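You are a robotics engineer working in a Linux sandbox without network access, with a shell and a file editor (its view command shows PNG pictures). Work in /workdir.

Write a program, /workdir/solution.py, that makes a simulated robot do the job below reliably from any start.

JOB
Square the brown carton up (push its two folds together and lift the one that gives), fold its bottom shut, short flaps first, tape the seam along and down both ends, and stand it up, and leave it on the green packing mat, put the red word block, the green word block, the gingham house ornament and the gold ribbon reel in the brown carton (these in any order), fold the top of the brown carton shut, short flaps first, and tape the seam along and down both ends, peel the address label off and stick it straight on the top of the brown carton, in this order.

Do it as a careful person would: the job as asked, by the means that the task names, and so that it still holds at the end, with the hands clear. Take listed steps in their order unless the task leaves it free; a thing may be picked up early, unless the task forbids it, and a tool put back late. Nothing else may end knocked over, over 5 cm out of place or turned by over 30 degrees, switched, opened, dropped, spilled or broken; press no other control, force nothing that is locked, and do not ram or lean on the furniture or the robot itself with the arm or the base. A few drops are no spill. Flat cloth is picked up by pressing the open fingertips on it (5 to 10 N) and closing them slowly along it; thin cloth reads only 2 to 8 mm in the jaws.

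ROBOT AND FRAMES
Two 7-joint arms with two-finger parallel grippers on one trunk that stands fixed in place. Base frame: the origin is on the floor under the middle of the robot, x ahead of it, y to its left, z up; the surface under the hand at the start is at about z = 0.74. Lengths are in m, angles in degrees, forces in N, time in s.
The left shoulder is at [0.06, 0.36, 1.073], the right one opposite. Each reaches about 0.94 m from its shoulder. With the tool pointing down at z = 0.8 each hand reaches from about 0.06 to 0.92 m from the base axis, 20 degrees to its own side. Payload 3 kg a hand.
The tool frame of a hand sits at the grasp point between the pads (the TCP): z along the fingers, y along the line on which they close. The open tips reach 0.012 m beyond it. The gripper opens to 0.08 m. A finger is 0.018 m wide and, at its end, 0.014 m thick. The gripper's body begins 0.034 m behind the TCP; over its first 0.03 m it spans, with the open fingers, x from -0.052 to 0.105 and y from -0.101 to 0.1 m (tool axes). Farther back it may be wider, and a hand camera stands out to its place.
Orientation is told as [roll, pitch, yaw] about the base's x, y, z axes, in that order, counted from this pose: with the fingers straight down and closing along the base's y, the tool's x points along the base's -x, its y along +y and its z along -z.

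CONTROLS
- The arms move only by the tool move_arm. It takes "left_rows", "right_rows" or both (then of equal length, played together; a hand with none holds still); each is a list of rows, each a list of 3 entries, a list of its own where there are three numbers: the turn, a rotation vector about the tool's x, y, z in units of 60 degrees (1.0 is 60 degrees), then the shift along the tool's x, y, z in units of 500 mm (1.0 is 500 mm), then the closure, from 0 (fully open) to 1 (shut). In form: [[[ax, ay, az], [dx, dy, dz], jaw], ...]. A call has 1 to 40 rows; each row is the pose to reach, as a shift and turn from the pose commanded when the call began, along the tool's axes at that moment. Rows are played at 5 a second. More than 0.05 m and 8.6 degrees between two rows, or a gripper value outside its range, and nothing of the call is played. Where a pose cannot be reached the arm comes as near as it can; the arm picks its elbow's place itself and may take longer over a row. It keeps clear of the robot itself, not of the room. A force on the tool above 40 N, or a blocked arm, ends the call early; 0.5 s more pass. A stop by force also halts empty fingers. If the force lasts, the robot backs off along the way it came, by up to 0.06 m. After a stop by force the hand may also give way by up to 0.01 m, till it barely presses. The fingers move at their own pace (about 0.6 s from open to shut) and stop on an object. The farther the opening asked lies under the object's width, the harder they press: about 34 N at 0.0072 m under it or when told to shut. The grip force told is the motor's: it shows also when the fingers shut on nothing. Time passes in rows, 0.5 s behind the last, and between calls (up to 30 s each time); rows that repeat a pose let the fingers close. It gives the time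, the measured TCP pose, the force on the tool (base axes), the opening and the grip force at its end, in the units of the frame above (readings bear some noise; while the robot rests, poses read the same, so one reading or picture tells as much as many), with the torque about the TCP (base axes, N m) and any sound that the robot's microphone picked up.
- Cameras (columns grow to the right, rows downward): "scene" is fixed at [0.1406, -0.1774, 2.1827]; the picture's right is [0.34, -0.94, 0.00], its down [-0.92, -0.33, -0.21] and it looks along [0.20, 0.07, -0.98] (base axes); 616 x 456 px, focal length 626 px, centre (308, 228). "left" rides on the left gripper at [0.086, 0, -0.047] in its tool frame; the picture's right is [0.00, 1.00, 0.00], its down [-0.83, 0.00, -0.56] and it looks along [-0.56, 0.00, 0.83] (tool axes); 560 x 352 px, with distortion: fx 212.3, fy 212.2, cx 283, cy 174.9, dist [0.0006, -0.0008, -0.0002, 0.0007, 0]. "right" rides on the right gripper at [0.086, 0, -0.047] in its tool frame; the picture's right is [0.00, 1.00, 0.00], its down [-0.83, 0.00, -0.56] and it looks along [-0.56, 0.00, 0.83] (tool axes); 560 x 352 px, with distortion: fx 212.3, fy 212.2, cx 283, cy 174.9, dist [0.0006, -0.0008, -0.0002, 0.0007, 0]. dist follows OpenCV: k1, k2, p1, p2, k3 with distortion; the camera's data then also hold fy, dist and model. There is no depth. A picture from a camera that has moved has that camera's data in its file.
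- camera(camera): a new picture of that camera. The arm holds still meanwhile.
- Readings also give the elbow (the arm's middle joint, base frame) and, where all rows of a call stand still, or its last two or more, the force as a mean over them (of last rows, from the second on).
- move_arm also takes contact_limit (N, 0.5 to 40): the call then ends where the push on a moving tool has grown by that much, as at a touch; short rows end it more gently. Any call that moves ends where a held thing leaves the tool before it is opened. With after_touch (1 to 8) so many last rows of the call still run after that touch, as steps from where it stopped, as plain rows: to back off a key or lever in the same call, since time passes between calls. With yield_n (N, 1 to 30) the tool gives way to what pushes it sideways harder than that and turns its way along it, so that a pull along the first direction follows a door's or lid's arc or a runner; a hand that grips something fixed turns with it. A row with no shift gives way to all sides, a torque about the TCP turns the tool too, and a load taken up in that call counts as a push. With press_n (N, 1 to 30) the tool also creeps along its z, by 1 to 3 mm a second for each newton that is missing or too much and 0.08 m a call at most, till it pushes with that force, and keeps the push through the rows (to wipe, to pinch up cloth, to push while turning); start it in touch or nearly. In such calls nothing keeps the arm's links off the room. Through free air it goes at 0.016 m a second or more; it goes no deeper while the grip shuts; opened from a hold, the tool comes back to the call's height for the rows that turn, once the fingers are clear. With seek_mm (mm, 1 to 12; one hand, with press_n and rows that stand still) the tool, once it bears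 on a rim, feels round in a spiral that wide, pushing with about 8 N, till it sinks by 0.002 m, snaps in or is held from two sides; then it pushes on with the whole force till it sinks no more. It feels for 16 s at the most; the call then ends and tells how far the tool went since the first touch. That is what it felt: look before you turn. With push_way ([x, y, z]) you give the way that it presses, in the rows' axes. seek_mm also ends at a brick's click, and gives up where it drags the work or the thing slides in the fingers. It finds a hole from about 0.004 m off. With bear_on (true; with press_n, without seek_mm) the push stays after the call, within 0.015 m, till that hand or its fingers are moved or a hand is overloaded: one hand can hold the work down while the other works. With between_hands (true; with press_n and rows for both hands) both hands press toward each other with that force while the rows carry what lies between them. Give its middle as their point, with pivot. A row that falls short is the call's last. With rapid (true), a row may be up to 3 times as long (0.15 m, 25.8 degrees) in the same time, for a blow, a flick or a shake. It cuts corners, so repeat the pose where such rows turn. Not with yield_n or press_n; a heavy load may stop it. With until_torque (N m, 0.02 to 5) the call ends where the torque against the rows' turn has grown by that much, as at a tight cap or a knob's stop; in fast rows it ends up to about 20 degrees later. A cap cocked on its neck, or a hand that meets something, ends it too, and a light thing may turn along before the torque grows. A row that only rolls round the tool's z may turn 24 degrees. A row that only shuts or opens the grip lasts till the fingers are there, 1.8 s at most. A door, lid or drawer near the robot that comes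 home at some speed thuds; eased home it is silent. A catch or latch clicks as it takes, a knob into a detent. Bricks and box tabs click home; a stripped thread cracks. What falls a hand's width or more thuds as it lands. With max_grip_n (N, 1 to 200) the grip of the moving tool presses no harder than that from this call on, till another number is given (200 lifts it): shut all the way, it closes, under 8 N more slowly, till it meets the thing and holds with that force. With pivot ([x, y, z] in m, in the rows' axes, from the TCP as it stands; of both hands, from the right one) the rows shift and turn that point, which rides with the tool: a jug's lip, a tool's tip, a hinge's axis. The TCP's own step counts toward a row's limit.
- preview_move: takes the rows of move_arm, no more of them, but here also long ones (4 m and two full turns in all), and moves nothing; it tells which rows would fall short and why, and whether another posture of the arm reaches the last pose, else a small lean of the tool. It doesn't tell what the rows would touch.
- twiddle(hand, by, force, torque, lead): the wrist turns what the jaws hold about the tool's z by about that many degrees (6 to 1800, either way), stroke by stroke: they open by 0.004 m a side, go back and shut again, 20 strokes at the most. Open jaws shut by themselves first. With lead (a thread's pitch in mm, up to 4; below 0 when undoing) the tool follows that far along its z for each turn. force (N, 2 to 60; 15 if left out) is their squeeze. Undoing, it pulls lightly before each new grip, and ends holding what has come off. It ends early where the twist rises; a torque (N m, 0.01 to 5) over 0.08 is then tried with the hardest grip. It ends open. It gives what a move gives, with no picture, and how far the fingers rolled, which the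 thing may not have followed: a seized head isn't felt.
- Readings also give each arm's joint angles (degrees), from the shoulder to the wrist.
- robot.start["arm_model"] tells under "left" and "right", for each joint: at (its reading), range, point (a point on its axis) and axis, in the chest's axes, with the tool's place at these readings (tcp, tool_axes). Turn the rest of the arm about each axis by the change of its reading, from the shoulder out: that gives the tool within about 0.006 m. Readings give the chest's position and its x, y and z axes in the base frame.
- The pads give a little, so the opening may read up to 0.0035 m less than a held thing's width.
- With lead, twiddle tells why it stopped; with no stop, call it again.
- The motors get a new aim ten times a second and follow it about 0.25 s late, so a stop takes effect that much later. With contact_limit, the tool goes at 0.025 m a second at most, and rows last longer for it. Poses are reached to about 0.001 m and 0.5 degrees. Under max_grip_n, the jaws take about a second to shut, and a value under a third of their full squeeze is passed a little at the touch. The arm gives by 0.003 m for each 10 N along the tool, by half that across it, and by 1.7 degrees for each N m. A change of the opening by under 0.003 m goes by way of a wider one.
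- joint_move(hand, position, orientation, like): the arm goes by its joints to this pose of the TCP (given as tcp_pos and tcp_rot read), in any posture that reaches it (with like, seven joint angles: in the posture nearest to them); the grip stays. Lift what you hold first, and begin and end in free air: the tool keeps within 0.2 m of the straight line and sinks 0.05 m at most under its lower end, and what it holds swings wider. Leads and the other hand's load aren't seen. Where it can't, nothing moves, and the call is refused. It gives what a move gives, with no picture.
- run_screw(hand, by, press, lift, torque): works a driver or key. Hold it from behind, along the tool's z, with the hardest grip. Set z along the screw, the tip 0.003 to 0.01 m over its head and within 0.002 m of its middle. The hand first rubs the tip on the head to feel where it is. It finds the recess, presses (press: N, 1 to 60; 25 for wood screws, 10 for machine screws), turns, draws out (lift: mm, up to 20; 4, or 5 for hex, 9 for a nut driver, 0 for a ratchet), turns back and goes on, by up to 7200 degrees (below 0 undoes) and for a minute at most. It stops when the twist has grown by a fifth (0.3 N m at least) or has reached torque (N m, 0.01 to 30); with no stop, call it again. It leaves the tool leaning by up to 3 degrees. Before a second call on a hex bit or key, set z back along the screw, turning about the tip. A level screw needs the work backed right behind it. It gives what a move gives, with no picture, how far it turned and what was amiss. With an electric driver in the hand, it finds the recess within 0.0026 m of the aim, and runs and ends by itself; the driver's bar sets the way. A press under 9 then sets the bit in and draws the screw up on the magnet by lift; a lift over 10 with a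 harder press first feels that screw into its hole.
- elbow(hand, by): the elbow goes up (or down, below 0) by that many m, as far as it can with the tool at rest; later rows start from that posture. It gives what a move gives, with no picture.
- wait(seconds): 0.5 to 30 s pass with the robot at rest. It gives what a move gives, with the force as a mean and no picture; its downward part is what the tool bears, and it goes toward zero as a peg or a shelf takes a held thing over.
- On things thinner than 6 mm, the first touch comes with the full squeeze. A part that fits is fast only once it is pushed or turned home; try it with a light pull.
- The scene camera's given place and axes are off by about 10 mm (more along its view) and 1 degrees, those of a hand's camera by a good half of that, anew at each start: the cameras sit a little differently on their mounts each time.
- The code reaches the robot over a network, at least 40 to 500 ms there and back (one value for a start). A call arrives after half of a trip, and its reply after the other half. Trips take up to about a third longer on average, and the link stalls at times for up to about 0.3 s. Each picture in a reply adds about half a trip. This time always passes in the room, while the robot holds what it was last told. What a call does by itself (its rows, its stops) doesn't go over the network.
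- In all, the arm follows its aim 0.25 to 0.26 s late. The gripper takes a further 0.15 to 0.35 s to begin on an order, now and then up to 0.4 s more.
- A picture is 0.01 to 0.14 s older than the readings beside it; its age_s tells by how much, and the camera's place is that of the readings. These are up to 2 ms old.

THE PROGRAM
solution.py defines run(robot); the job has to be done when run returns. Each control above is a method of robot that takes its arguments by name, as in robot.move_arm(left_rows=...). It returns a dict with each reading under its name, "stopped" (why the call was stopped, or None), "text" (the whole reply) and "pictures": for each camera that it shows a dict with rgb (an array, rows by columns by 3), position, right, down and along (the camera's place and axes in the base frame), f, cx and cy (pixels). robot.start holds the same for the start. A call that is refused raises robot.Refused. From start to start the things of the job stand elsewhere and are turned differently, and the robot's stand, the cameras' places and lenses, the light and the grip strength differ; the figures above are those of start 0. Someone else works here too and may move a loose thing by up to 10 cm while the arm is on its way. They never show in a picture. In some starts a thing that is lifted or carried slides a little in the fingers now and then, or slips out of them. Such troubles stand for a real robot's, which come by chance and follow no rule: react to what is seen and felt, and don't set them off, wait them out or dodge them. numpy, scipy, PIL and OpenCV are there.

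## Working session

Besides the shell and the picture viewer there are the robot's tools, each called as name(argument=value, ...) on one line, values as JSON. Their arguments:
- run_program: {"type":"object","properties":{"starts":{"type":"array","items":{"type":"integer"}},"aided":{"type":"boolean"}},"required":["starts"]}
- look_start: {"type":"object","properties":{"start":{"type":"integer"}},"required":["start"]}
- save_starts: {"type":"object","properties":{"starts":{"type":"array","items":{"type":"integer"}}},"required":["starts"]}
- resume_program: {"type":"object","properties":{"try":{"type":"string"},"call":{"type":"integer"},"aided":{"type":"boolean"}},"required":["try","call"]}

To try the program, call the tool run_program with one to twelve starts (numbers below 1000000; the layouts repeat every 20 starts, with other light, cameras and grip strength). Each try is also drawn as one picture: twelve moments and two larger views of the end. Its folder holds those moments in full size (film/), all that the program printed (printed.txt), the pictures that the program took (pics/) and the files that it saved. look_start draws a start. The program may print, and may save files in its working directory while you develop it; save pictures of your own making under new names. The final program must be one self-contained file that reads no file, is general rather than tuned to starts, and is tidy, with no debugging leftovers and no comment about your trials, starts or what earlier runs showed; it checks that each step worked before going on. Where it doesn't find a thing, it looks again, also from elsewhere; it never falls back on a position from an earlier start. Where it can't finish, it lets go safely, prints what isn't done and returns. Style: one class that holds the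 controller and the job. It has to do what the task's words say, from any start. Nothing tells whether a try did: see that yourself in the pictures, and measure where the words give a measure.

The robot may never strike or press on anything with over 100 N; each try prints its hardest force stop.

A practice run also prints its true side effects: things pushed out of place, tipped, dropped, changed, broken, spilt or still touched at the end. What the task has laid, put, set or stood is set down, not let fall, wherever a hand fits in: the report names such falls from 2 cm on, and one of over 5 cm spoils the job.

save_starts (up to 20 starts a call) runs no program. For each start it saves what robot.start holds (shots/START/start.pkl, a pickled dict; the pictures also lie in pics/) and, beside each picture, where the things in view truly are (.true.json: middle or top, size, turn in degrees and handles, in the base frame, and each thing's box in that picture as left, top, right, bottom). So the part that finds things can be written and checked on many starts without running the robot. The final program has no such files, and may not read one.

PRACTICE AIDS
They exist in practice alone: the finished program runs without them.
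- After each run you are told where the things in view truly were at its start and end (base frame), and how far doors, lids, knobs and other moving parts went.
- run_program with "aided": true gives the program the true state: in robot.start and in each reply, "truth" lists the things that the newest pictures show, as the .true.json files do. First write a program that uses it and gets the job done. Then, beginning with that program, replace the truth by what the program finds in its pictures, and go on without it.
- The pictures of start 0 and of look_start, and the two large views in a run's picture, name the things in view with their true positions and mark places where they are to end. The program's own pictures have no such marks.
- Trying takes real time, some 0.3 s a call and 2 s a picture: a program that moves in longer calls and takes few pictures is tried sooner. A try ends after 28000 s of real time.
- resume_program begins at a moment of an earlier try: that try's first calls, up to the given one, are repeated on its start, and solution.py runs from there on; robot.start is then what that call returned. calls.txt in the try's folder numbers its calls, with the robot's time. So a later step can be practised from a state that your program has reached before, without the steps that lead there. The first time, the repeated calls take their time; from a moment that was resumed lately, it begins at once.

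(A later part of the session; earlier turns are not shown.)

```bash
cd /workdir; ls runs/002_start0 runs/002_start0/pics | head -70; head -c 3500 runs/002_start0/printed.txt; head -5 runs/002_start0/calls.txt
```

```text
runs/002_start0:
calls.txt
film
film.png
pics
printed.txt
solution.py

runs/002_start0/pics:
000_left.json
000_left.png
000_right.json
000_right.png
000_scene.json
000_scene.png
003_right.json
003_right.png
006_right.json
006_right.png
008_right.json
008_right.png
010_right.json
010_right.png
013_right.json
013_right.png
015_right.json
015_right.png
017_right.json
017_right.png
020_right.json
020_right.png
023_right.json
023_right.png
025_right.json
025_right.png
028_right.json
028_right.png
030_right.json
030_right.png
033_left.json
033_left.png
035_left.json
035_left.png
038_left.json
038_left.png
['Refused', 'start']
t: 0.9
left_tcp_pos: [0.6053, 0.2779, 0.9842]
left_tcp_rot: [0.0, 0.0, 0.1]
left_contact_force: [0.7, 0.3, 0.0]
left_ft_torque: [0.02, 0.02, -0.01]
left_grip_width: 0.0803
left_grip_force: 0.0
left_joint angles: [5.7, 6.5, 2.9, 124.0, -0.4, 49.5, 8.9]
left_elbow: [0.1785, 0.3457, 1.379]
right_tcp_pos: [0.5829, -0.3384, 1.0477]
right_tcp_rot: [0.0, -0.1, 0.1]
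right_contact_force: [-0.6, 0.3, -0.6]
right_ft_torque: [0.01, 0.04, 0.0]
right_grip_width: 0.0801
right_grip_force: 0.1
right_joint angles: [3.3, -2.7, -0.9, 125.4, -0.1, 57.2, 2.4]
right_elbow: [0.1257, -0.3571, 1.3924]
right joints allow a turn about the tool's z of: [110.0, -210.0]
chest position: [0.0001, -0.0001, 1.0729]
chest axes: [[1.0, 0.0, -0.0001], [0.0, 1.0, 0.0], [0.0001, 0.0, 1.0]]
[]
2.433194875717163 3.0 None [0.6972, -0.3011, 1.0236] [3.3, -24.8, 3.5] [ 0.697 -0.301  1.024] [  3.3 -24.9   3.6] [10.4, 9.5, -5.1, 122.6, 8.4, 23.3, -5.7]
cam 1.6539583206176758 ['stopped', 'text', 'taken', 'truth', 'pictures']
2.302295684814453 5.0 None [0.7774, -0.1811, 1.0256] [2.8, -31.7, 4.0] [ 0.777 -0.181  1.026] [  2.8 -31.9   3.8] [20.3, 23.9, -6.7, 104.5, -0.8, 20.0, 10.8]
cam 1.9879212379455566 ['stopped', 'text', 'taken', 'truth', 'pictures']
2.3315696716308594 7.1 None [0.7774, -0.2915, 1.0256] [2.9, -32.0, 3.9] [ 0.777 -0.291  1.026] [  2.8 -31.9   3.8] [4.3, 20.9, 1.4, 109.2, 5.1, 17.9, -3.6]
cam 1.416457176208496 ['stopped', 'text', 'taken', 'truth', 'pictures']
2.383202075958252 9.2 None [0.7776, -0.4013, 1.0254] [2.8, -32.0, 3.9] [ 0.777 -0.401  1.026] [  2.8 -31.9   3.8] [-9.1, 20.8, 6.3, 108.9, 14.0, 19.6, -20.4]
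cam 1.368116855621338 ['stopped', 'text', 'taken', 'truth', 'pictures']
1.8812651634216309 10.9 None [0.7472, -0.4014, 0.9404] [3.0, -23.1, 3.8] [ 0.747 -0.401  0.94 ] [  3.3 -23.    3.4] [-7.9, 24.9, 4.6, 112.4, 11.8, 20.6, -18.6]
cam 2.317150592803955 ['stopped', 'text', 'taken', 'truth', 'pictures']
2.7159087657928467 13.7 None [0.7474, -0.2919, 0.9403] [3.2, -23.0, 3.7] [ 0.747 -0.291  0.94 ] [  3.3 -23.    3.4] [4.6, 25.1, 1.1, 112.4, 5.9, 19.4, -3.9]
cam 1.3877451419830322 ['stopped', 'text', 'taken', 'truth', 'pictures']
1.9175827503204346 15.6 None [0.7473, -0.1817, 0.9404] [3.1, -23.0, 3.7] [ 0.747 -0.181  0.94 ] [  3.3 -23.    3.4] [17.4, 27.9, -2.9, 107.9, -0.1, 21.1, 10.9]
cam 1.5386505126953125 ['stopped', 'text', 'taken', 'truth', 'pictures']
5.223383188247681 19.2 None [0.5225, -0.5195, 0.9167] [-0.2, 29.2, -0.1] [ 0.522 -0.52   0.917] [-0.  29.2  0. ] [-9.2, 18.0, -7.3, 116.4, -6.2, 73.8, -13.4]
cam 1.6777405738830566 ['stopped', 'text', 'taken', 'truth', 'pictures']
3.141512155532837 22.0 None [0.5427, -0.5057, 0.8709] [6.7, -11.0, 5.1] [ 0.542 -0.506  0.871] [  6.7 -11.1   5.3] [-2.2, 11.6, -14.1, 140.0, 33.0, 24.4, -51.3]
cam 2.331291675567627 ['stopped', 'text', 'taken', 'truth', 'pictures']
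3.7121598720550537 25.3 None [0.5807, -0.5524, 0.8677] [0.0, -21.3, 90.1] [ 0.58  -0.553  0.867] [  0.  -21.3  90. ] [-61.8, 28.6, 38.1, 119.5, 2.6, 46.9, -117.9]
cam 2.468938112258911 ['stopped', 'text', 'taken', 'truth', 'pictures']
9.629511594772339 32.0 None [0.5805, -0.4269, 0.8674] [-0.2, -21.2, -90.0] [ 0.58  -0.427  0.867] [  0.  -21.3 -90. ] [-134.2, -23.7, 131.8, 133.3, -7.5, 30.9, 96.6]
cam 2.4693386554718018 ['stopped', 'text', 'taken', 'truth', 'pictures']
3.9186174869537354 35.7 None [0.4612, -0.2192, 0.9732] [-0.2, 23.2, -0.3] [ 0.46  -0.22   0.973] [ 0.  23.2 -0. ] [-59.6, -2.5, 76.0, 132.0, 9.0, 71.2, 11.5]
cam 1.1 0.9 s move_arm
2 3.0 s joint_move
3 3.3 s camera
4 5.0 s joint_move
5 5.4 s camera
```

```bash
cd /workdir; cat > dev/mont.py <<'EOF'
import sys, cv2, numpy as np, os
# usage: mont.py out cols scale [r180] files...
out=sys.argv[1]; cols=int(sys.argv[2]); sc=float(sys.argv[3]); fs=sys.argv[4:]
rot=False
if fs[0]=='r180': rot=True; fs=fs[1:]
ims=[]
for f in fs:
    im=cv2.imread(f)
    if rot: im=im[::-1,::-1].copy()
    im=cv2.resize(im,None,fx=sc,fy=sc,interpolation=cv2.INTER_CUBIC if sc>1 else cv2.INTER_AREA)
    cv2.putText(im,os.path.basename(f)[:-4],(3,14),0,0.5,(0,255,255),1)
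    ims.append(im)
H=max(i.shape[0] for i in ims); W=max(i.shape[1] for i in ims)
rows=(len(ims)+cols-1)//cols
M=np.zeros((rows*H,cols*W,3),np.uint8)
for k,im in enumerate(ims): M[k//cols*H:k//cols*H+im.shape[0],k%cols*W:k%cols*W+im.shape[1]]=im
cv2.imwrite(out,M)
EOF
cd runs/002_start0/pics; python3 ../../../dev/mont.py ../../../view/a.png 2 1.5 r180 006_right.png 010_right.png 017_right.png 013_right.png;  python3 ../../../dev/mont.py ../../../view/b.png 3 1.1 020_right.png 023_right.png 025_right.png 028_right.png 030_right.png 033_left.png 035_left.png 038_left.png
```

```text
(no output)
```

View /workdir/view/a.png

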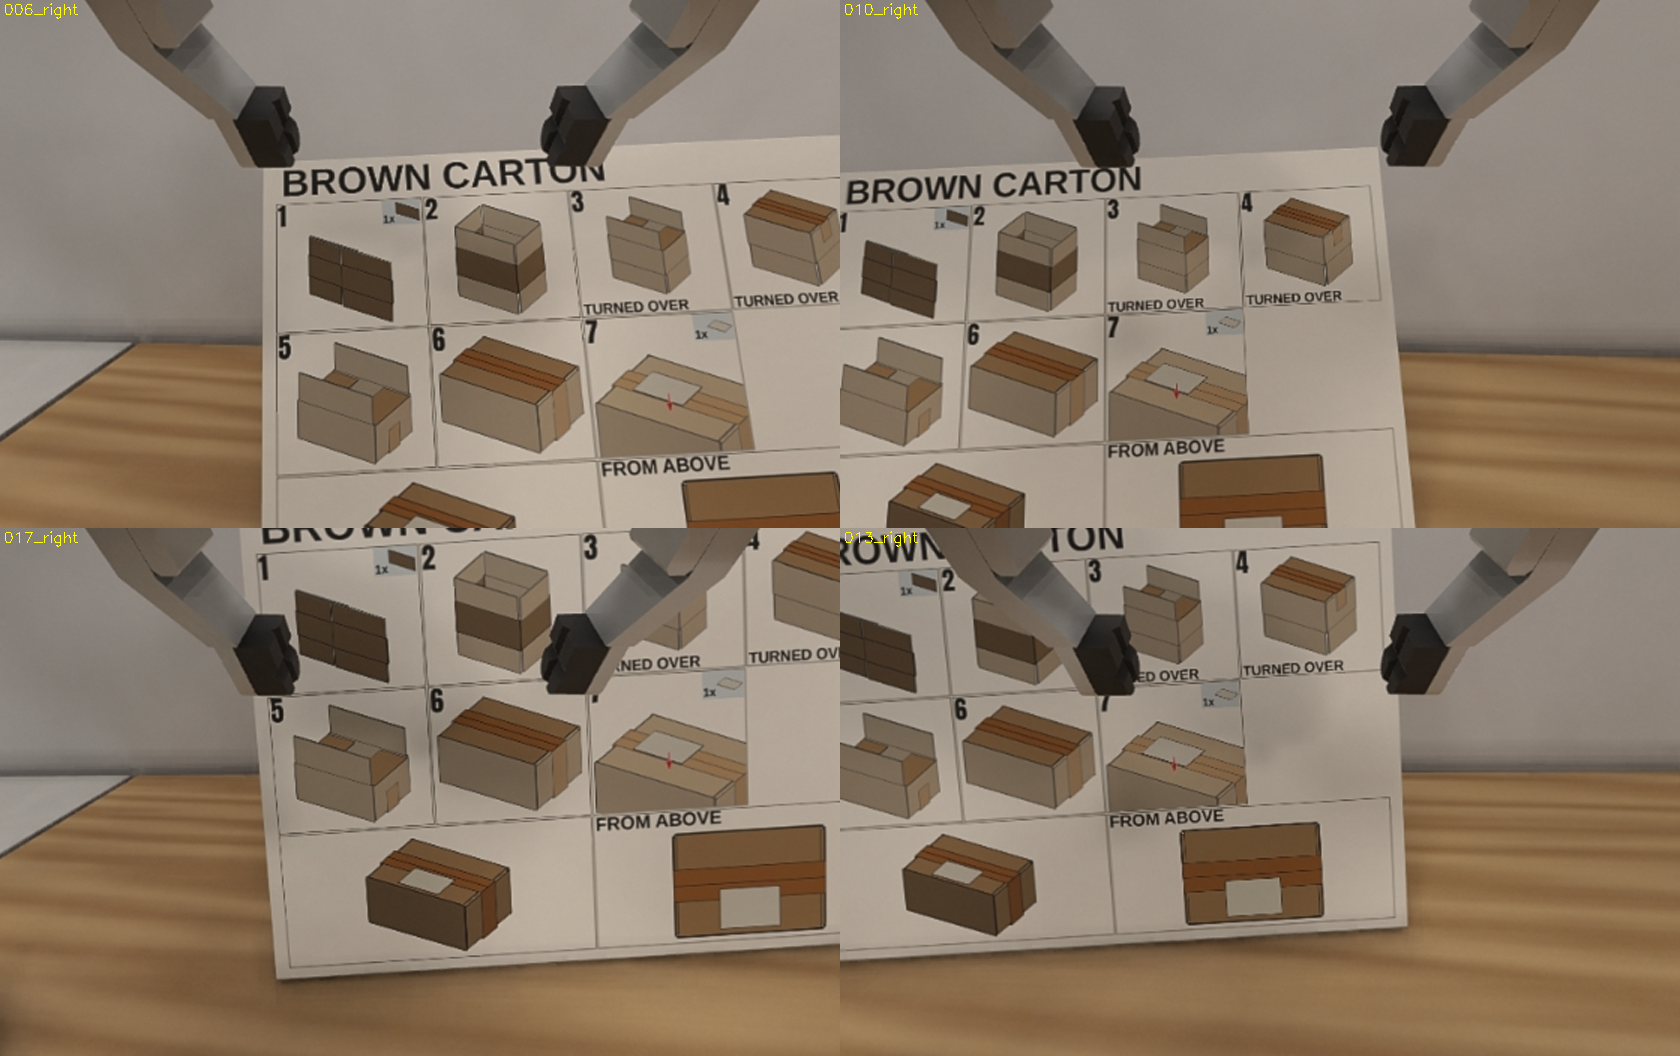

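View /workdir/view/b.png

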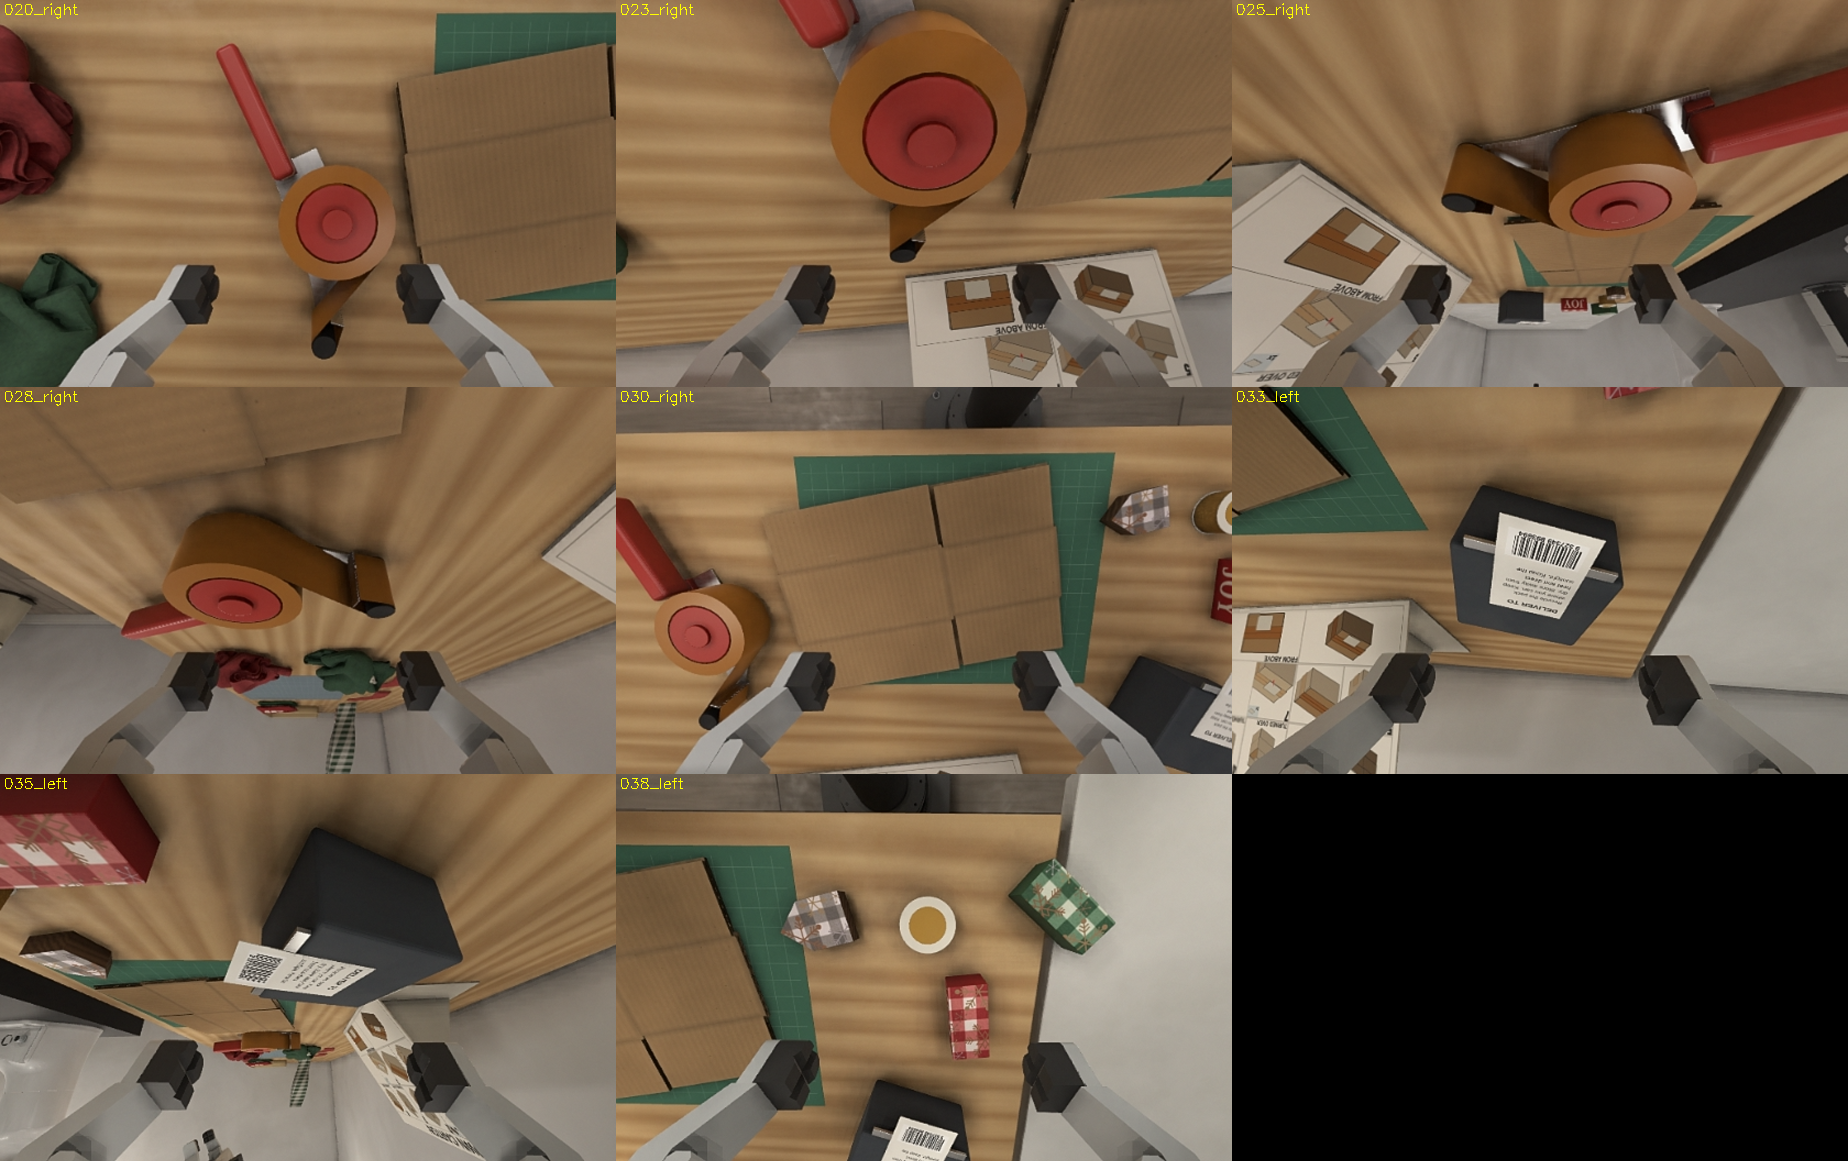

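```bash
cd /workdir; cat > dev/core.py <<'EOF'
import numpy as np, cv2, json, time
from scipy.spatial.transform import Rotation as Rot
X,Y,Z=np.eye(3)
R0=np.diag([-1.,1.,-1.])
HANDS=('left','right')
CAM_P=np.array([0.086,0,-0.047])
def V(*a): return np.array(a,float)
def unit(v): v=np.asarray(v,float); return v/np.linalg.norm(v)
def R_of(rpy): return Rot.from_euler('xyz',rpy,degrees=True).as_matrix()@R0
def rpy_of(R): return Rot.from_matrix(R@R0).as_euler('xyz',degrees=True)
def turn(axis,deg): return Rot.from_rotvec(unit(axis)*np.radians(deg)).as_matrix()
def frame(z,x=None,y=None):
    z=unit(z)
    if x is not None:
        x=unit(x-z*(np.dot(x,z))); y=np.cross(z,x)
    else:
        y=unit(y-z*(np.dot(y,z))); x=np.cross(y,z)
    return np.array([x,y,z]).T
def cs(deg): return np.cos(np.radians(deg)),np.sin(np.radians(deg))
def hdir(deg): c,s=cs(deg); return V(c,s,0)
def look_pose(cam, target, right):
    al=unit(np.array(target,float)-cam)
    r=np.array(right,float); r=unit(r-al*(r@al))
    d=np.cross(al,r)
    C=np.array([[0,1,0],[-0.827,0,-0.562],[-0.562,0,0.827]]).T
    R=Rot.from_matrix(np.array([r,d,al]).T@C.T).as_matrix()
    return np.array(cam)-R@CAM_P,R
class Core:
    def __init__(s,robot):
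        s.robot=robot; s.r=dict(robot.start); s.f=open('log.txt','a'); s.n=0; s.T={}; s.tf=open('truth.jsonl','a')
        if 'left_tcp_pos' not in s.r: s.take(robot.wait(seconds=0.5))
        s.jaw={h:(0.0 if s.r[h+'_grip_width']>0.078 else 1.0 if s.r[h+'_grip_force']>1 else float(np.clip(1-s.r[h+'_grip_width']/0.08,0,1))) for h in HANDS}
        s.take(robot.start,False)
    def log(s,*a):
        s.f.write(' '.join(np.array2string(x,precision=3,suppress_small=True,separator=',').replace(' ','') if isinstance(x,np.ndarray) else ('%.3f'%x if isinstance(x,float) else str(x)) for x in a)+'\n'); s.f.flush()
    def take(s,r,count=True):
        s.n+=count
        s.r.update(r)
        tr=r.get('truth')
        if tr is not None:
            if isinstance(tr,dict): tr=tr.get('things',tr)
            s.now={t['name']:t for t in tr}
            s.T.update(s.now)
            s.tf.write(json.dumps({'n':s.n,'t':s.r.get('t'),'truth':tr})+'\n'); s.tf.flush()
        return r
    def pose(s,h): return V(*s.r[h+'_tcp_pos']),R_of(s.r[h+'_tcp_rot'])
    def force(s,h): return V(*s.r[h+'_contact_force'])
    def state(s,tag=''):
        ang=' '.join('%s=%d'%(''.join(w[0] for w in k.split()[2:]),t['now']) for k,t in sorted(s.now.items()) if 'now' in t) if hasattr(s,'now') else ''
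        s.log('#%d'%s.n,'t=%.0f'%s.r['t'],tag,'L',s.pose('left')[0],s.force('left'),'R',s.pose('right')[0],s.force('right'),ang)
    def move(s,left=None,right=None,v=0.15,w=35,**opt):
        """left/right: lists of (p,R[,jaw]) of equal length"""
        paths={h:([p] if isinstance(p,tuple) else list(p)) for h,p in (('left',left),('right',right)) if p is not None}
        dense={h:[] for h in paths}
        cur={h:(*s.pose(h),s.jaw[h]) for h in paths}
        for k in range(len(next(iter(paths.values())))):
            nxt={h:(paths[h][k][0],paths[h][k][1],paths[h][k][2] if len(paths[h][k])>2 else cur[h][2]) for h in paths}
            rv={h:Rot.from_matrix(cur[h][1].T@nxt[h][1]).as_rotvec() for h in paths}
            n=max(1,*[int(np.ceil(max(np.linalg.norm(nxt[h][0]-cur[h][0])/min(v/5,0.048),np.degrees(np.linalg.norm(rv[h]))/min(w/5,8.2))-1e-6)) for h in paths])
            for h in paths:
                for i in range(1,n+1):
                    dense[h].append((cur[h][0]+(nxt[h][0]-cur[h][0])*i/n,cur[h][1]@Rot.from_rotvec(rv[h]*i/n).as_matrix(),nxt[h][2]))
            cur=nxt
        N=len(next(iter(dense.values())))
        for a in range(0,N,40):
            args={}
            for h in paths:
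                p0,Rr=s.pose(h)
                args[h+'_rows']=[[list(np.degrees(Rot.from_matrix(Rr.T@R).as_rotvec())/60),list(Rr.T@(p-p0)/0.5),float(j)] for p,R,j in dense[h][a:a+40]]
                s.jaw[h]=dense[h][a:a+40][-1][2]
            r=s.take(s.robot.move_arm(**args,**opt))
            s.extra(r)
            if r['stopped']: break
        else:
            for h in paths:
                e=np.linalg.norm(s.pose(h)[0]-dense[h][-1][0])
                if e>0.006 and 'press_n' not in opt: s.log('  short',h,e,s.r[h+'_joint angles'])
        return r
    def extra(s,r):
        keys=('t:','left_','right_','chest','left joints','right joints')
        ex=[l for l in r['text'].split('\n') if l and not l.startswith(keys)]
        if ex or r['stopped']: s.log('  #%d'%s.n,r['stopped'] or '','|'.join(l for l in ex if not (r['stopped'] and r['stopped'] in l))[:300])
    def grip(s,h,jaw,**opt):
        s.jaw[h]=jaw
        r=s.take(s.robot.move_arm(**{h+'_rows':[[[0,0,0],[0,0,0],jaw]]*2},**opt)); s.extra(r)
        return r[h+'_grip_width']
    def jm(s,h,p,R,like=None):
        try:
            r=s.take(s.robot.joint_move(hand=h,position=list(p),orientation=list(rpy_of(R)),**({'like':list(like)} if like is not None else {})))
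            s.extra(r); return r
        except s.robot.Refused as e:
            s.n+=1; s.log('refused',str(e)[:300])
    def pic(s,c,name=None):
        r=s.take(s.robot.camera(camera=c)); P=r['pictures'][c]
        if name:
            cv2.imwrite(name+'.png',P['rgb'][:,:,::-1])
            json.dump({k:(v.tolist() if isinstance(v,np.ndarray) else v) for k,v in P.items() if k!='rgb'},open(name+'.json','w'))
        return P
    def wait(s,t): r=s.take(s.robot.wait(seconds=t)); s.extra(r); return r
    def look(s,h,cam,tgt,right=(0,1,0),name=None,like=None):
        if s.jm(h,*look_pose(V(*cam),tgt,right),like=like): return s.pic(h,name)
EOF
cat > dev/mk.sh <<'EOF'
#!/bin/bash
# mk.sh file... : core + files -> solution.py
cd /workdir; cat dev/core.py "$@" > solution.py; python3 -m py_compile solution.py
EOF
chmod +x dev/mk.sh
cat > dev/e1.py <<'EOF'
def run(robot):
    c=Core(robot)
    c.pic('scene')
    g=c.T['red tape gun']; h=V(*g['handles'][0])
    a=g['yaw']+4
    R=frame(-Z,x=-hdir(a))
    c.move(right=[(h+Z*0.1,R),(h,R)])
    c.log('w',c.grip('right',1.0),c.r['right_grip_force'])
    c.pic('right','g0')
    c.move(right=[(h+Z*0.12,R)],v=0.08)
    r=c.wait(1); c.log(r['text']); c.log(c.now.get('red tape gun'))
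    c.pic('right','g1'); c.log(c.now.get('red tape gun'))
    R=frame(-Z,x=-Y)
    p=V(0.5,-0.28,1.0)
    c.move(right=[(p,R)])
    nose=p+Y*0.225
    c.look('left',nose+V(0,0.02,0.13),nose,(-1,0,0),'g2'); c.log(c.now.get('red tape gun'))
    c.look('left',nose+V(0,0.12,0.06),nose,(-1,0,0),'g3')
    c.look('left',nose+V(-0.10,0.08,0.05),nose,(0,-1,0),'g4')
    c.look('left',nose+V(0.10,0.08,0.05),nose,(0,1,0),'g5')
    c.look('left',V(0.5,0.15,1.05),p,(1,0,0),'g6')
    c.move(right=[(p,frame(-Z,x=-X))])
    c.look('left',V(0.5,-0.02,1.03),p+Z*0.05,(1,0,0),'g7')
    c.log(c.r['text'])
EOF
dev/mk.sh dev/e1.py
```

```text
(no output)
```

run_program(starts=[0], aided=true)

```text
start 0: the program ran to its end; ended at 46 s after 21 calls; force stops 0; side effects: order gun is still touched; picture: runs/003_start0/film.png
truly, at the start (base frame, m): green packing mat top [0.466, -0.185, 0.74], turned -90.0 degrees; red word block middle [0.48, 0.197, 0.758], turned 6.0 degrees; brown carton inside top [0.416, -0.161, 0.818], turned -80.0 degrees; green word block middle [0.363, 0.28, 0.758], turned -130.0 degrees; gingham house ornament middle [0.381, 0.039, 0.751], turned -166.0 degrees; gold ribbon reel middle [0.38, 0.152, 0.754], turned 53.0 degrees; address label middle [0.611, 0.14, 0.815], turned -110.0 degrees; label feeder middle [0.647, 0.127, 0.777], turned -110.0 degrees; brown carton back top flap middle [0.574, -0.286, 0.751], turned to 0.0 degrees (shut 90.0, open 0.0); brown carton back wall middle [0.486, -0.301, 0.751], turned to 178.0 degrees (shut 90.0, open 0.0); red tape gun middle [0.491, -0.519, 0.769], turned 24.0 degrees; brown carton back bottom flap middle [0.399, -0.316, 0.751], turned to 0.0 degrees (shut 90.0, open 0.0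); brown carton front top flap middle [0.548, -0.138, 0.742], turned to 0.0 degrees (shut 90.0, open 0.0); carton leaflet middle [0.868, -0.276, 0.873], turned -83.0 degrees; brown carton left top flap middle [0.538, -0.104, 0.748], turned to 0.0 degrees (shut 90.0, open 0.0); brown carton left wall middle [0.454, -0.119, 0.748], turned to 2.0 degrees (shut 90.0, open 0.0)
truly, at the end (base frame, m): green packing mat top [0.466, -0.185, 0.74], turned -90.0 degrees; red word block middle [0.48, 0.197, 0.758], turned 6.0 degrees; brown carton inside top [0.416, -0.161, 0.818], turned -80.0 degrees; green word block middle [0.363, 0.28, 0.758], turned -130.0 degrees; gingham house ornament middle [0.381, 0.039, 0.751], turned -166.0 degrees; gold ribbon reel middle [0.38, 0.152, 0.754], turned 53.0 degrees; address label middle [0.611, 0.14, 0.815], turned -110.0 degrees; red tape gun middle [0.586, -0.262, 0.963], turned 0.0 degrees; brown carton back wall middle [0.486, -0.301, 0.751], turned to 178.0 degrees (shut 90.0, open 0.0); brown carton back top flap middle [0.574, -0.286, 0.751], turned to 0.0 degrees (shut 90.0, open 0.0); brown carton back bottom flap middle [0.399, -0.316, 0.751], turned to 0.0 degrees (shut 90.0, open 0.0); brown carton front top flap middle [0.548, -0.138, 0.742], turned to 0.0 degrees (shut 90.0, open 0.0); brown carton left wall middle [0.454, -0.119, 0.748], turned to 2.0 degrees (shut 90.0, open 0.0); brown carton front bottom flap middle [0.373, -0.169, 0.742], turned to 0.0 degrees (shut 90.0, open 0.0); brown carton left top flap middle [0.538, -0.104, 0.748], turned to 0.0 degrees (shut 90.0, open 0.0); brown carton left bottom flap middle [0.371, -0.133, 0.748], turned to 0.0 degrees (shut 90.0, open 0.0)
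truly, parts that move: brown carton back top flap turns from 90 (shut) to 0 (open) degrees: 0 at the start, 0 to 0 on the way, 0 at the end; brown carton back wall turns from 90 (shut) to 0 (open) degrees: 178 at the start, 178 to 178 on the way, 178 at the end; brown carton back bottom flap turns from 90 (shut) to 0 (open) degrees: 0 at the start, 0 to 0 on the way, 0 at the end; brown carton front top flap turns from 90 (shut) to 0 (open) degrees: 0 at the start, 0 to 0 on the way, 0 at the end; brown carton left top flap turns from 90 (shut) to 0 (open) degrees: 0 at the start, 0 to 0 on the way, 0 at the end; brown carton left wall turns from 90 (shut) to 0 (open) degrees: 2 at the start, 2 to 2 on the way, 2 at the end; brown carton front bottom flap turns from 90 (shut) to 0 (open) degrees: 0 at the start, 0 to 0 on the way, 0 at the end; brown carton left bottom flap turns from 90 (shut) to 0 (open) degrees: 0 at the start, 0 to 0 on the way, 0 at the end
```

```bash
cd /workdir/runs/003_start0; ls . *; grep -v "^left_\|chest" log.txt | cut -c1-250; python3 ../../dev/mont.py ../../view/a.png 3 1.1 g?.png
```

```text
calls.txt
film.png
g0.json
g0.png
g1.json
g1.png
g2.json
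g2.png
g3.json
g3.png
g4.json
g4.png
g5.json
g5.png
g6.json
g6.png
g7.json
g7.png
log.txt
printed.txt
solution.py
truth.jsonl

.:
calls.txt
film
film.png
g0.json
g0.png
g1.json
g1.png
g2.json
g2.png
g3.json
g3.png
g4.json
g4.png
g5.json
g5.png
g6.json
g6.png
g7.json
g7.png
log.txt
pics
printed.txt
solution.py
truth.jsonl

film:
00_0s.png
01_0s.png
02_6s.png
03_6s.png
04_12s.png
05_18s.png
06_28s.png
07_34s.png
08_39s.png
09_39s.png
10_46s.png
11_46s.png

pics:
000_left.json
000_left.png
000_right.json
000_right.png
000_scene.json
000_scene.png
001_scene.json
001_scene.png
005_right.json
005_right.png
008_right.json
008_right.png
013_left.json
013_left.png
015_left.json
015_left.png
018_left.json
018_left.png
021_left.json
021_left.png
024_left.json
024_left.png
028_left.json
028_left.png
w 0.022 34.200
t: 11.2
right_tcp_pos: [0.4145, -0.5722, 0.8876]
right_tcp_rot: [-0.1, 0.4, 28.0]
right_contact_force: [0.1, -0.2, -4.8]
right_mean force: [0.01, -0.23, -4.09]
right_ft_torque: [-0.31, 0.35, 0.0]
right_grip_width: 0.0219
right_grip_force: 34.7
right_joint angles: [-10.4, -2.6, -20.8, 153.7, -2.6, 28.8, -56.9]
right_elbow: [0.1162, -0.4007, 1.3925]
{'name': 'red tape gun', 'centre': [0.485, -0.515, 0.853], 'size': [0.307, 0.125, 0.058], 'yaw': 28.0, 'tilt': 21, 'foot_top_z': [0.771, 0.935], 'handles': [[0.416, -0.572, 0.886]]}
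{'name': 'red tape gun', 'centre': [0.485, -0.515, 0.853], 'size': [0.307, 0.125, 0.058], 'yaw': 28.0, 'tilt': 21, 'foot_top_z': [0.771, 0.935], 'handles': [[0.416, -0.572, 0.886]]}
{'name': 'red tape gun', 'centre': [0.483, -0.191, 0.964], 'size': [0.307, 0.125, 0.058], 'yaw': 90.0, 'tilt': 21, 'foot_top_z': [0.881, 1.047], 'handles': [[0.5, -0.278, 0.998]]}
taken
```

View /workdir/view/a.png

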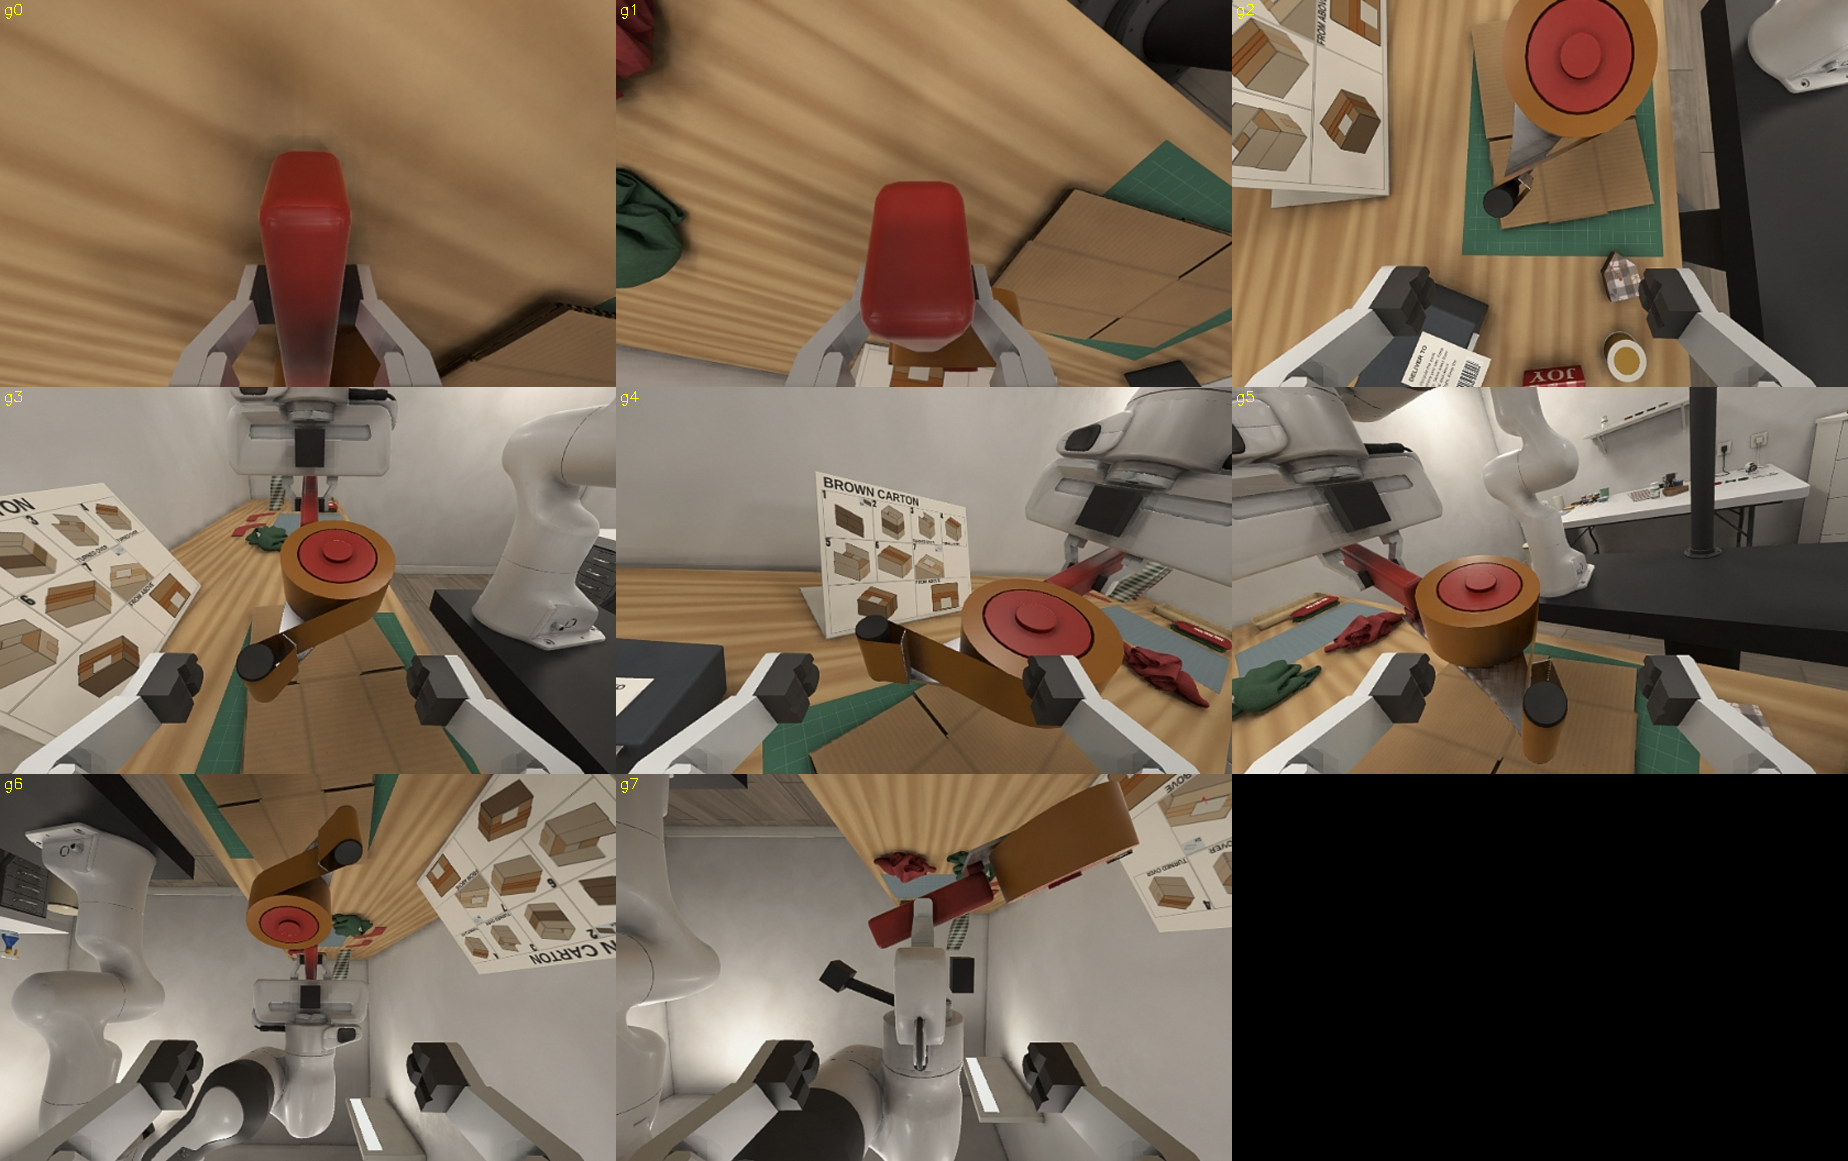

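```bash
cd /workdir; cat > dev/vt.py <<'EOF'
import numpy as np, cv2, json, sys
sys.path.insert(0,'/workdir/dev')
from core import *
def load(f):
    f=f[:-4] if f.endswith('.png') else f
    P=json.load(open(f+'.json'))
    for k in ('position','right','down','along'): P[k]=np.array(P[k])
    P['rgb']=cv2.imread(f+'.png')[:,:,::-1].copy()
    return P
def proj(P,pts):
    d=np.asarray(pts,float)-P['position']
    z=d@P['along']; z=np.where(z>1e-3,z,1e-3)
    return np.stack([P['cx']+P['f']*(d@P['right'])/z,P['cy']+P.get('fy',P['f'])*(d@P['down'])/z],-1)
def ray(P,u,v):
    return unit(P['along']+P['right']*(u-P['cx'])/P['f']+P['down']*(v-P['cy'])/P.get('fy',P['f']))
def hit(P,u,v,o,n):
    d=ray(P,u,v); return P['position']+d*((np.array(o)-P['position'])@n)/(d@n)
def ortho(P,o,ex,ey,xr,yr,sc=3000,grid=0.02):
    xs=np.arange(xr[0],xr[1],1/sc); ys=np.arange(yr[1],yr[0],-1/sc)
    G=np.array(o)+xs[None,:,None]*np.array(ex)+ys[:,None,None]*np.array(ey)
    uv=proj(P,G).astype(np.float32)
    im=cv2.remap(P['rgb'][:,:,::-1],uv[...,0],uv[...,1],cv2.INTER_CUBIC)
    if grid:
        ov=im.copy()
        for x in np.arange(np.ceil(xr[0]/grid),xr[1]/grid)*grid:
            c=int(round((x-xr[0])*sc)); cv2.line(ov,(c,0),(c,len(ys)),(255,255,0),1); cv2.putText(im,'%d'%round(x*1000),(c+1,10),0,0.35,(0,255,255),1);cv2.putText(ov,'%d'%round(x*1000),(c+1,10),0,0.35,(0,255,255),1)
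        for y in np.arange(np.ceil(yr[0]/grid),yr[1]/grid)*grid:
            r=int(round((yr[1]-y)*sc)); cv2.line(ov,(0,r),(len(xs),r),(255,255,0),1); cv2.putText(im,'%d'%round(y*1000),(0,r-1),0,0.35,(0,255,255),1);cv2.putText(ov,'%d'%round(y*1000),(0,r-1),0,0.35,(0,255,255),1)
        im=cv2.addWeighted(im,0.7,ov,0.3,0)
    return im
def tile(ims,cols,out):
    H=max(i.shape[0] for i in ims); W=max(i.shape[1] for i in ims)
    rows=(len(ims)+cols-1)//cols
    M=np.zeros((rows*H,cols*W,3),np.uint8)
    for k,im in enumerate(ims): M[k//cols*H:k//cols*H+im.shape[0],k%cols*W:k%cols*W+im.shape[1]]=im
    cv2.imwrite(out,M)
EOF
python3 - <<'EOF'
import sys; sys.path.insert(0,'/workdir/dev')
from vt import *
P=load('runs/003_start0/g7')
a=ortho(P,(0.5,-0.28,1.0),-X,Z,(-0.12,0.14),(-0.06,0.22),2200)
P=load('runs/002_start0/pics/020_right')
b=ortho(P,(0.413,-0.573,0.795),hdir(24),hdir(114),(-0.09,0.28),(-0.07,0.13),2600)
P=load('runs/003_start0/g2')
R=turn(X,-21.2); 
c=ortho(P,V(0.5,-0.278,0.998)+R@Z*0.026,R@Y,-X,(0.14,0.28),(-0.05,0.09),4400,0.01)
tile([a,b[:,:],c],3,'view/a.png')
M=np.hstack([cv2.copyMakeBorder(i,0,620-i.shape[0],0,4,0) for i in (a,b,c)]); cv2.imwrite('view/a.png',M)
EOF
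```

```text
(no output)
```

View /workdir/view/a.png

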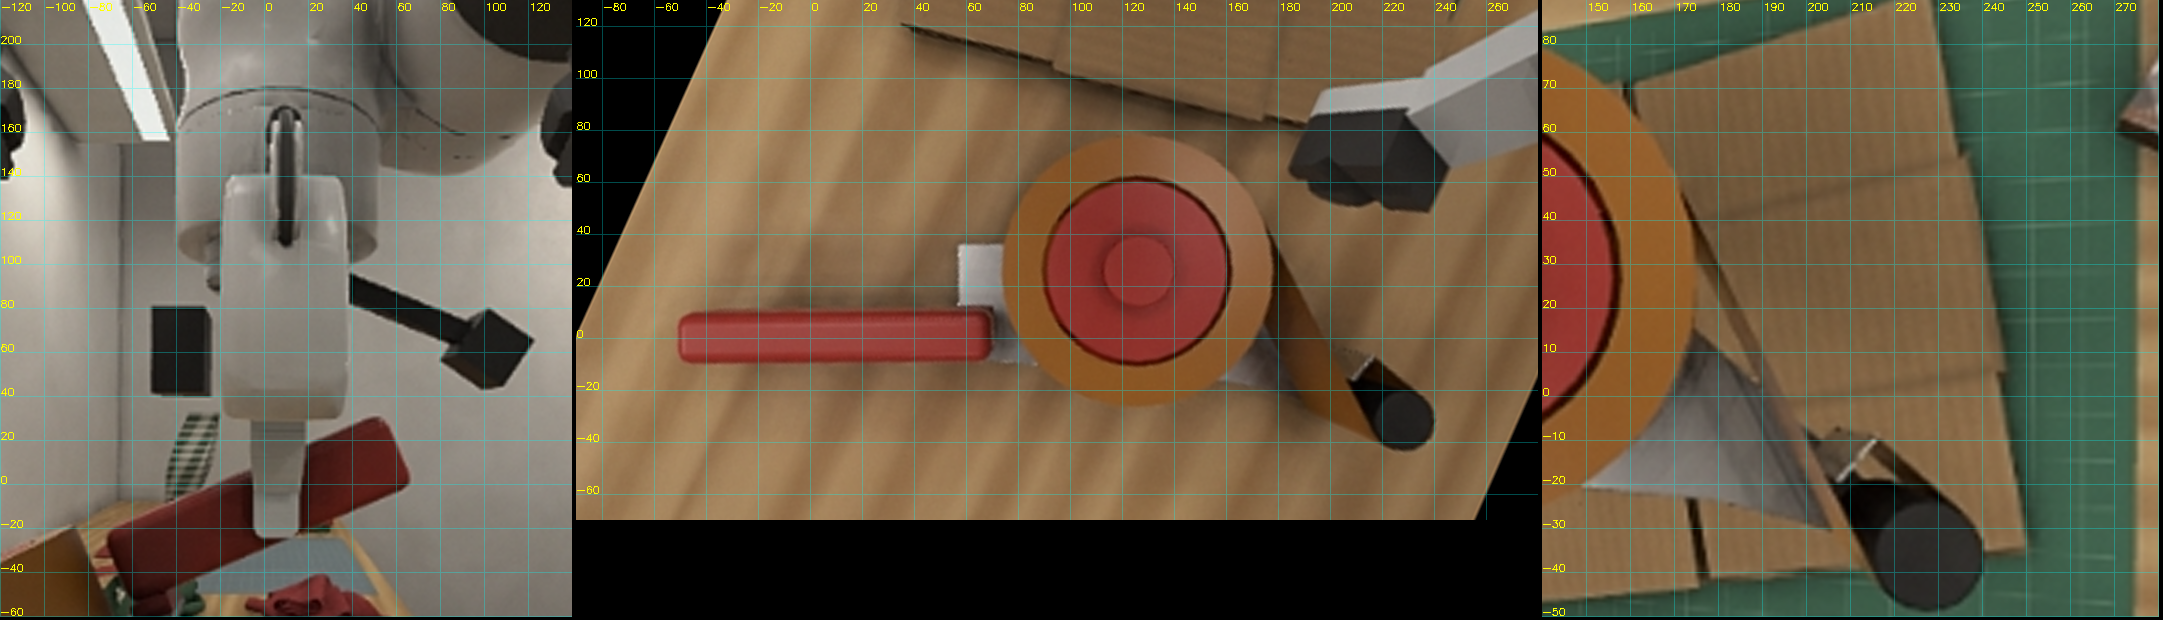

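```bash
cd /workdir; cat > dev/e2.py <<'EOF'
def run(robot):
    c=Core(robot)
    c.move(left=(V(0.45,0.40,1.05),R0),right=(V(0.45,-0.55,1.05),R0),v=0.24)
    c.pic('scene'); c.state()
    t=c.T['brown carton front top flap']; u=unit(V(0.1736,-0.985,0)); v=np.cross(Z,u)
    o=V(*t['pivot'])-0.05*v; o[2]=0.74
    def P(a,b,z): return o+a*u+b*v+z*Z
    def tool(inward,t): # tilted outward by t, camera outward
        cc,ss=cs(t); return frame(inward*ss-Z*cc,x=-inward)
    def tcp(tip,R): return tip-R@V(-0.009,0,0.012)
    RL=tool(u,10); RR=tool(-u,10)
    c.jm('left',tcp(P(-0.13,0,0.12),RL),RL); c.jm('right',tcp(P(0.275,0,0.14),RR),RR)
    c.log(c.r['left_joint angles'],c.r['right_joint angles'])
    c.move(left=(tcp(P(-0.125,0,0.005),RL),RL,0.4),right=(tcp(P(0.275,0,0.06),RR),RR,0.4)); c.state('down')
    c.pic('left','l0'); c.pic('right','r0')
    c.move(left=(tcp(P(-0.075,0,0.005),RL),RL),v=0.05); c.state('left in')
    c.move(left=(tcp(P(-0.14,0,0.005),RL),RL),v=0.05); c.state('left out')
    c.pic('scene','s0')
    c.log(c.now['brown carton front top flap'])
EOF
dev/mk.sh dev/e2.py; python3 - <<'EOF'
import sys; sys.path.insert(0,'/workdir/dev')
from vt import *
P=load('runs/002_start0/pics/030_right')
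u=hdir(-80); v=hdir(10)
a=ortho(P,(0.46,-0.153,0.752),-u,-v,(-0.29,0.14),(-0.15,0.15),3000)
cv2.imwrite('view/a.png',a)
EOF
```

```text
(no output)
```

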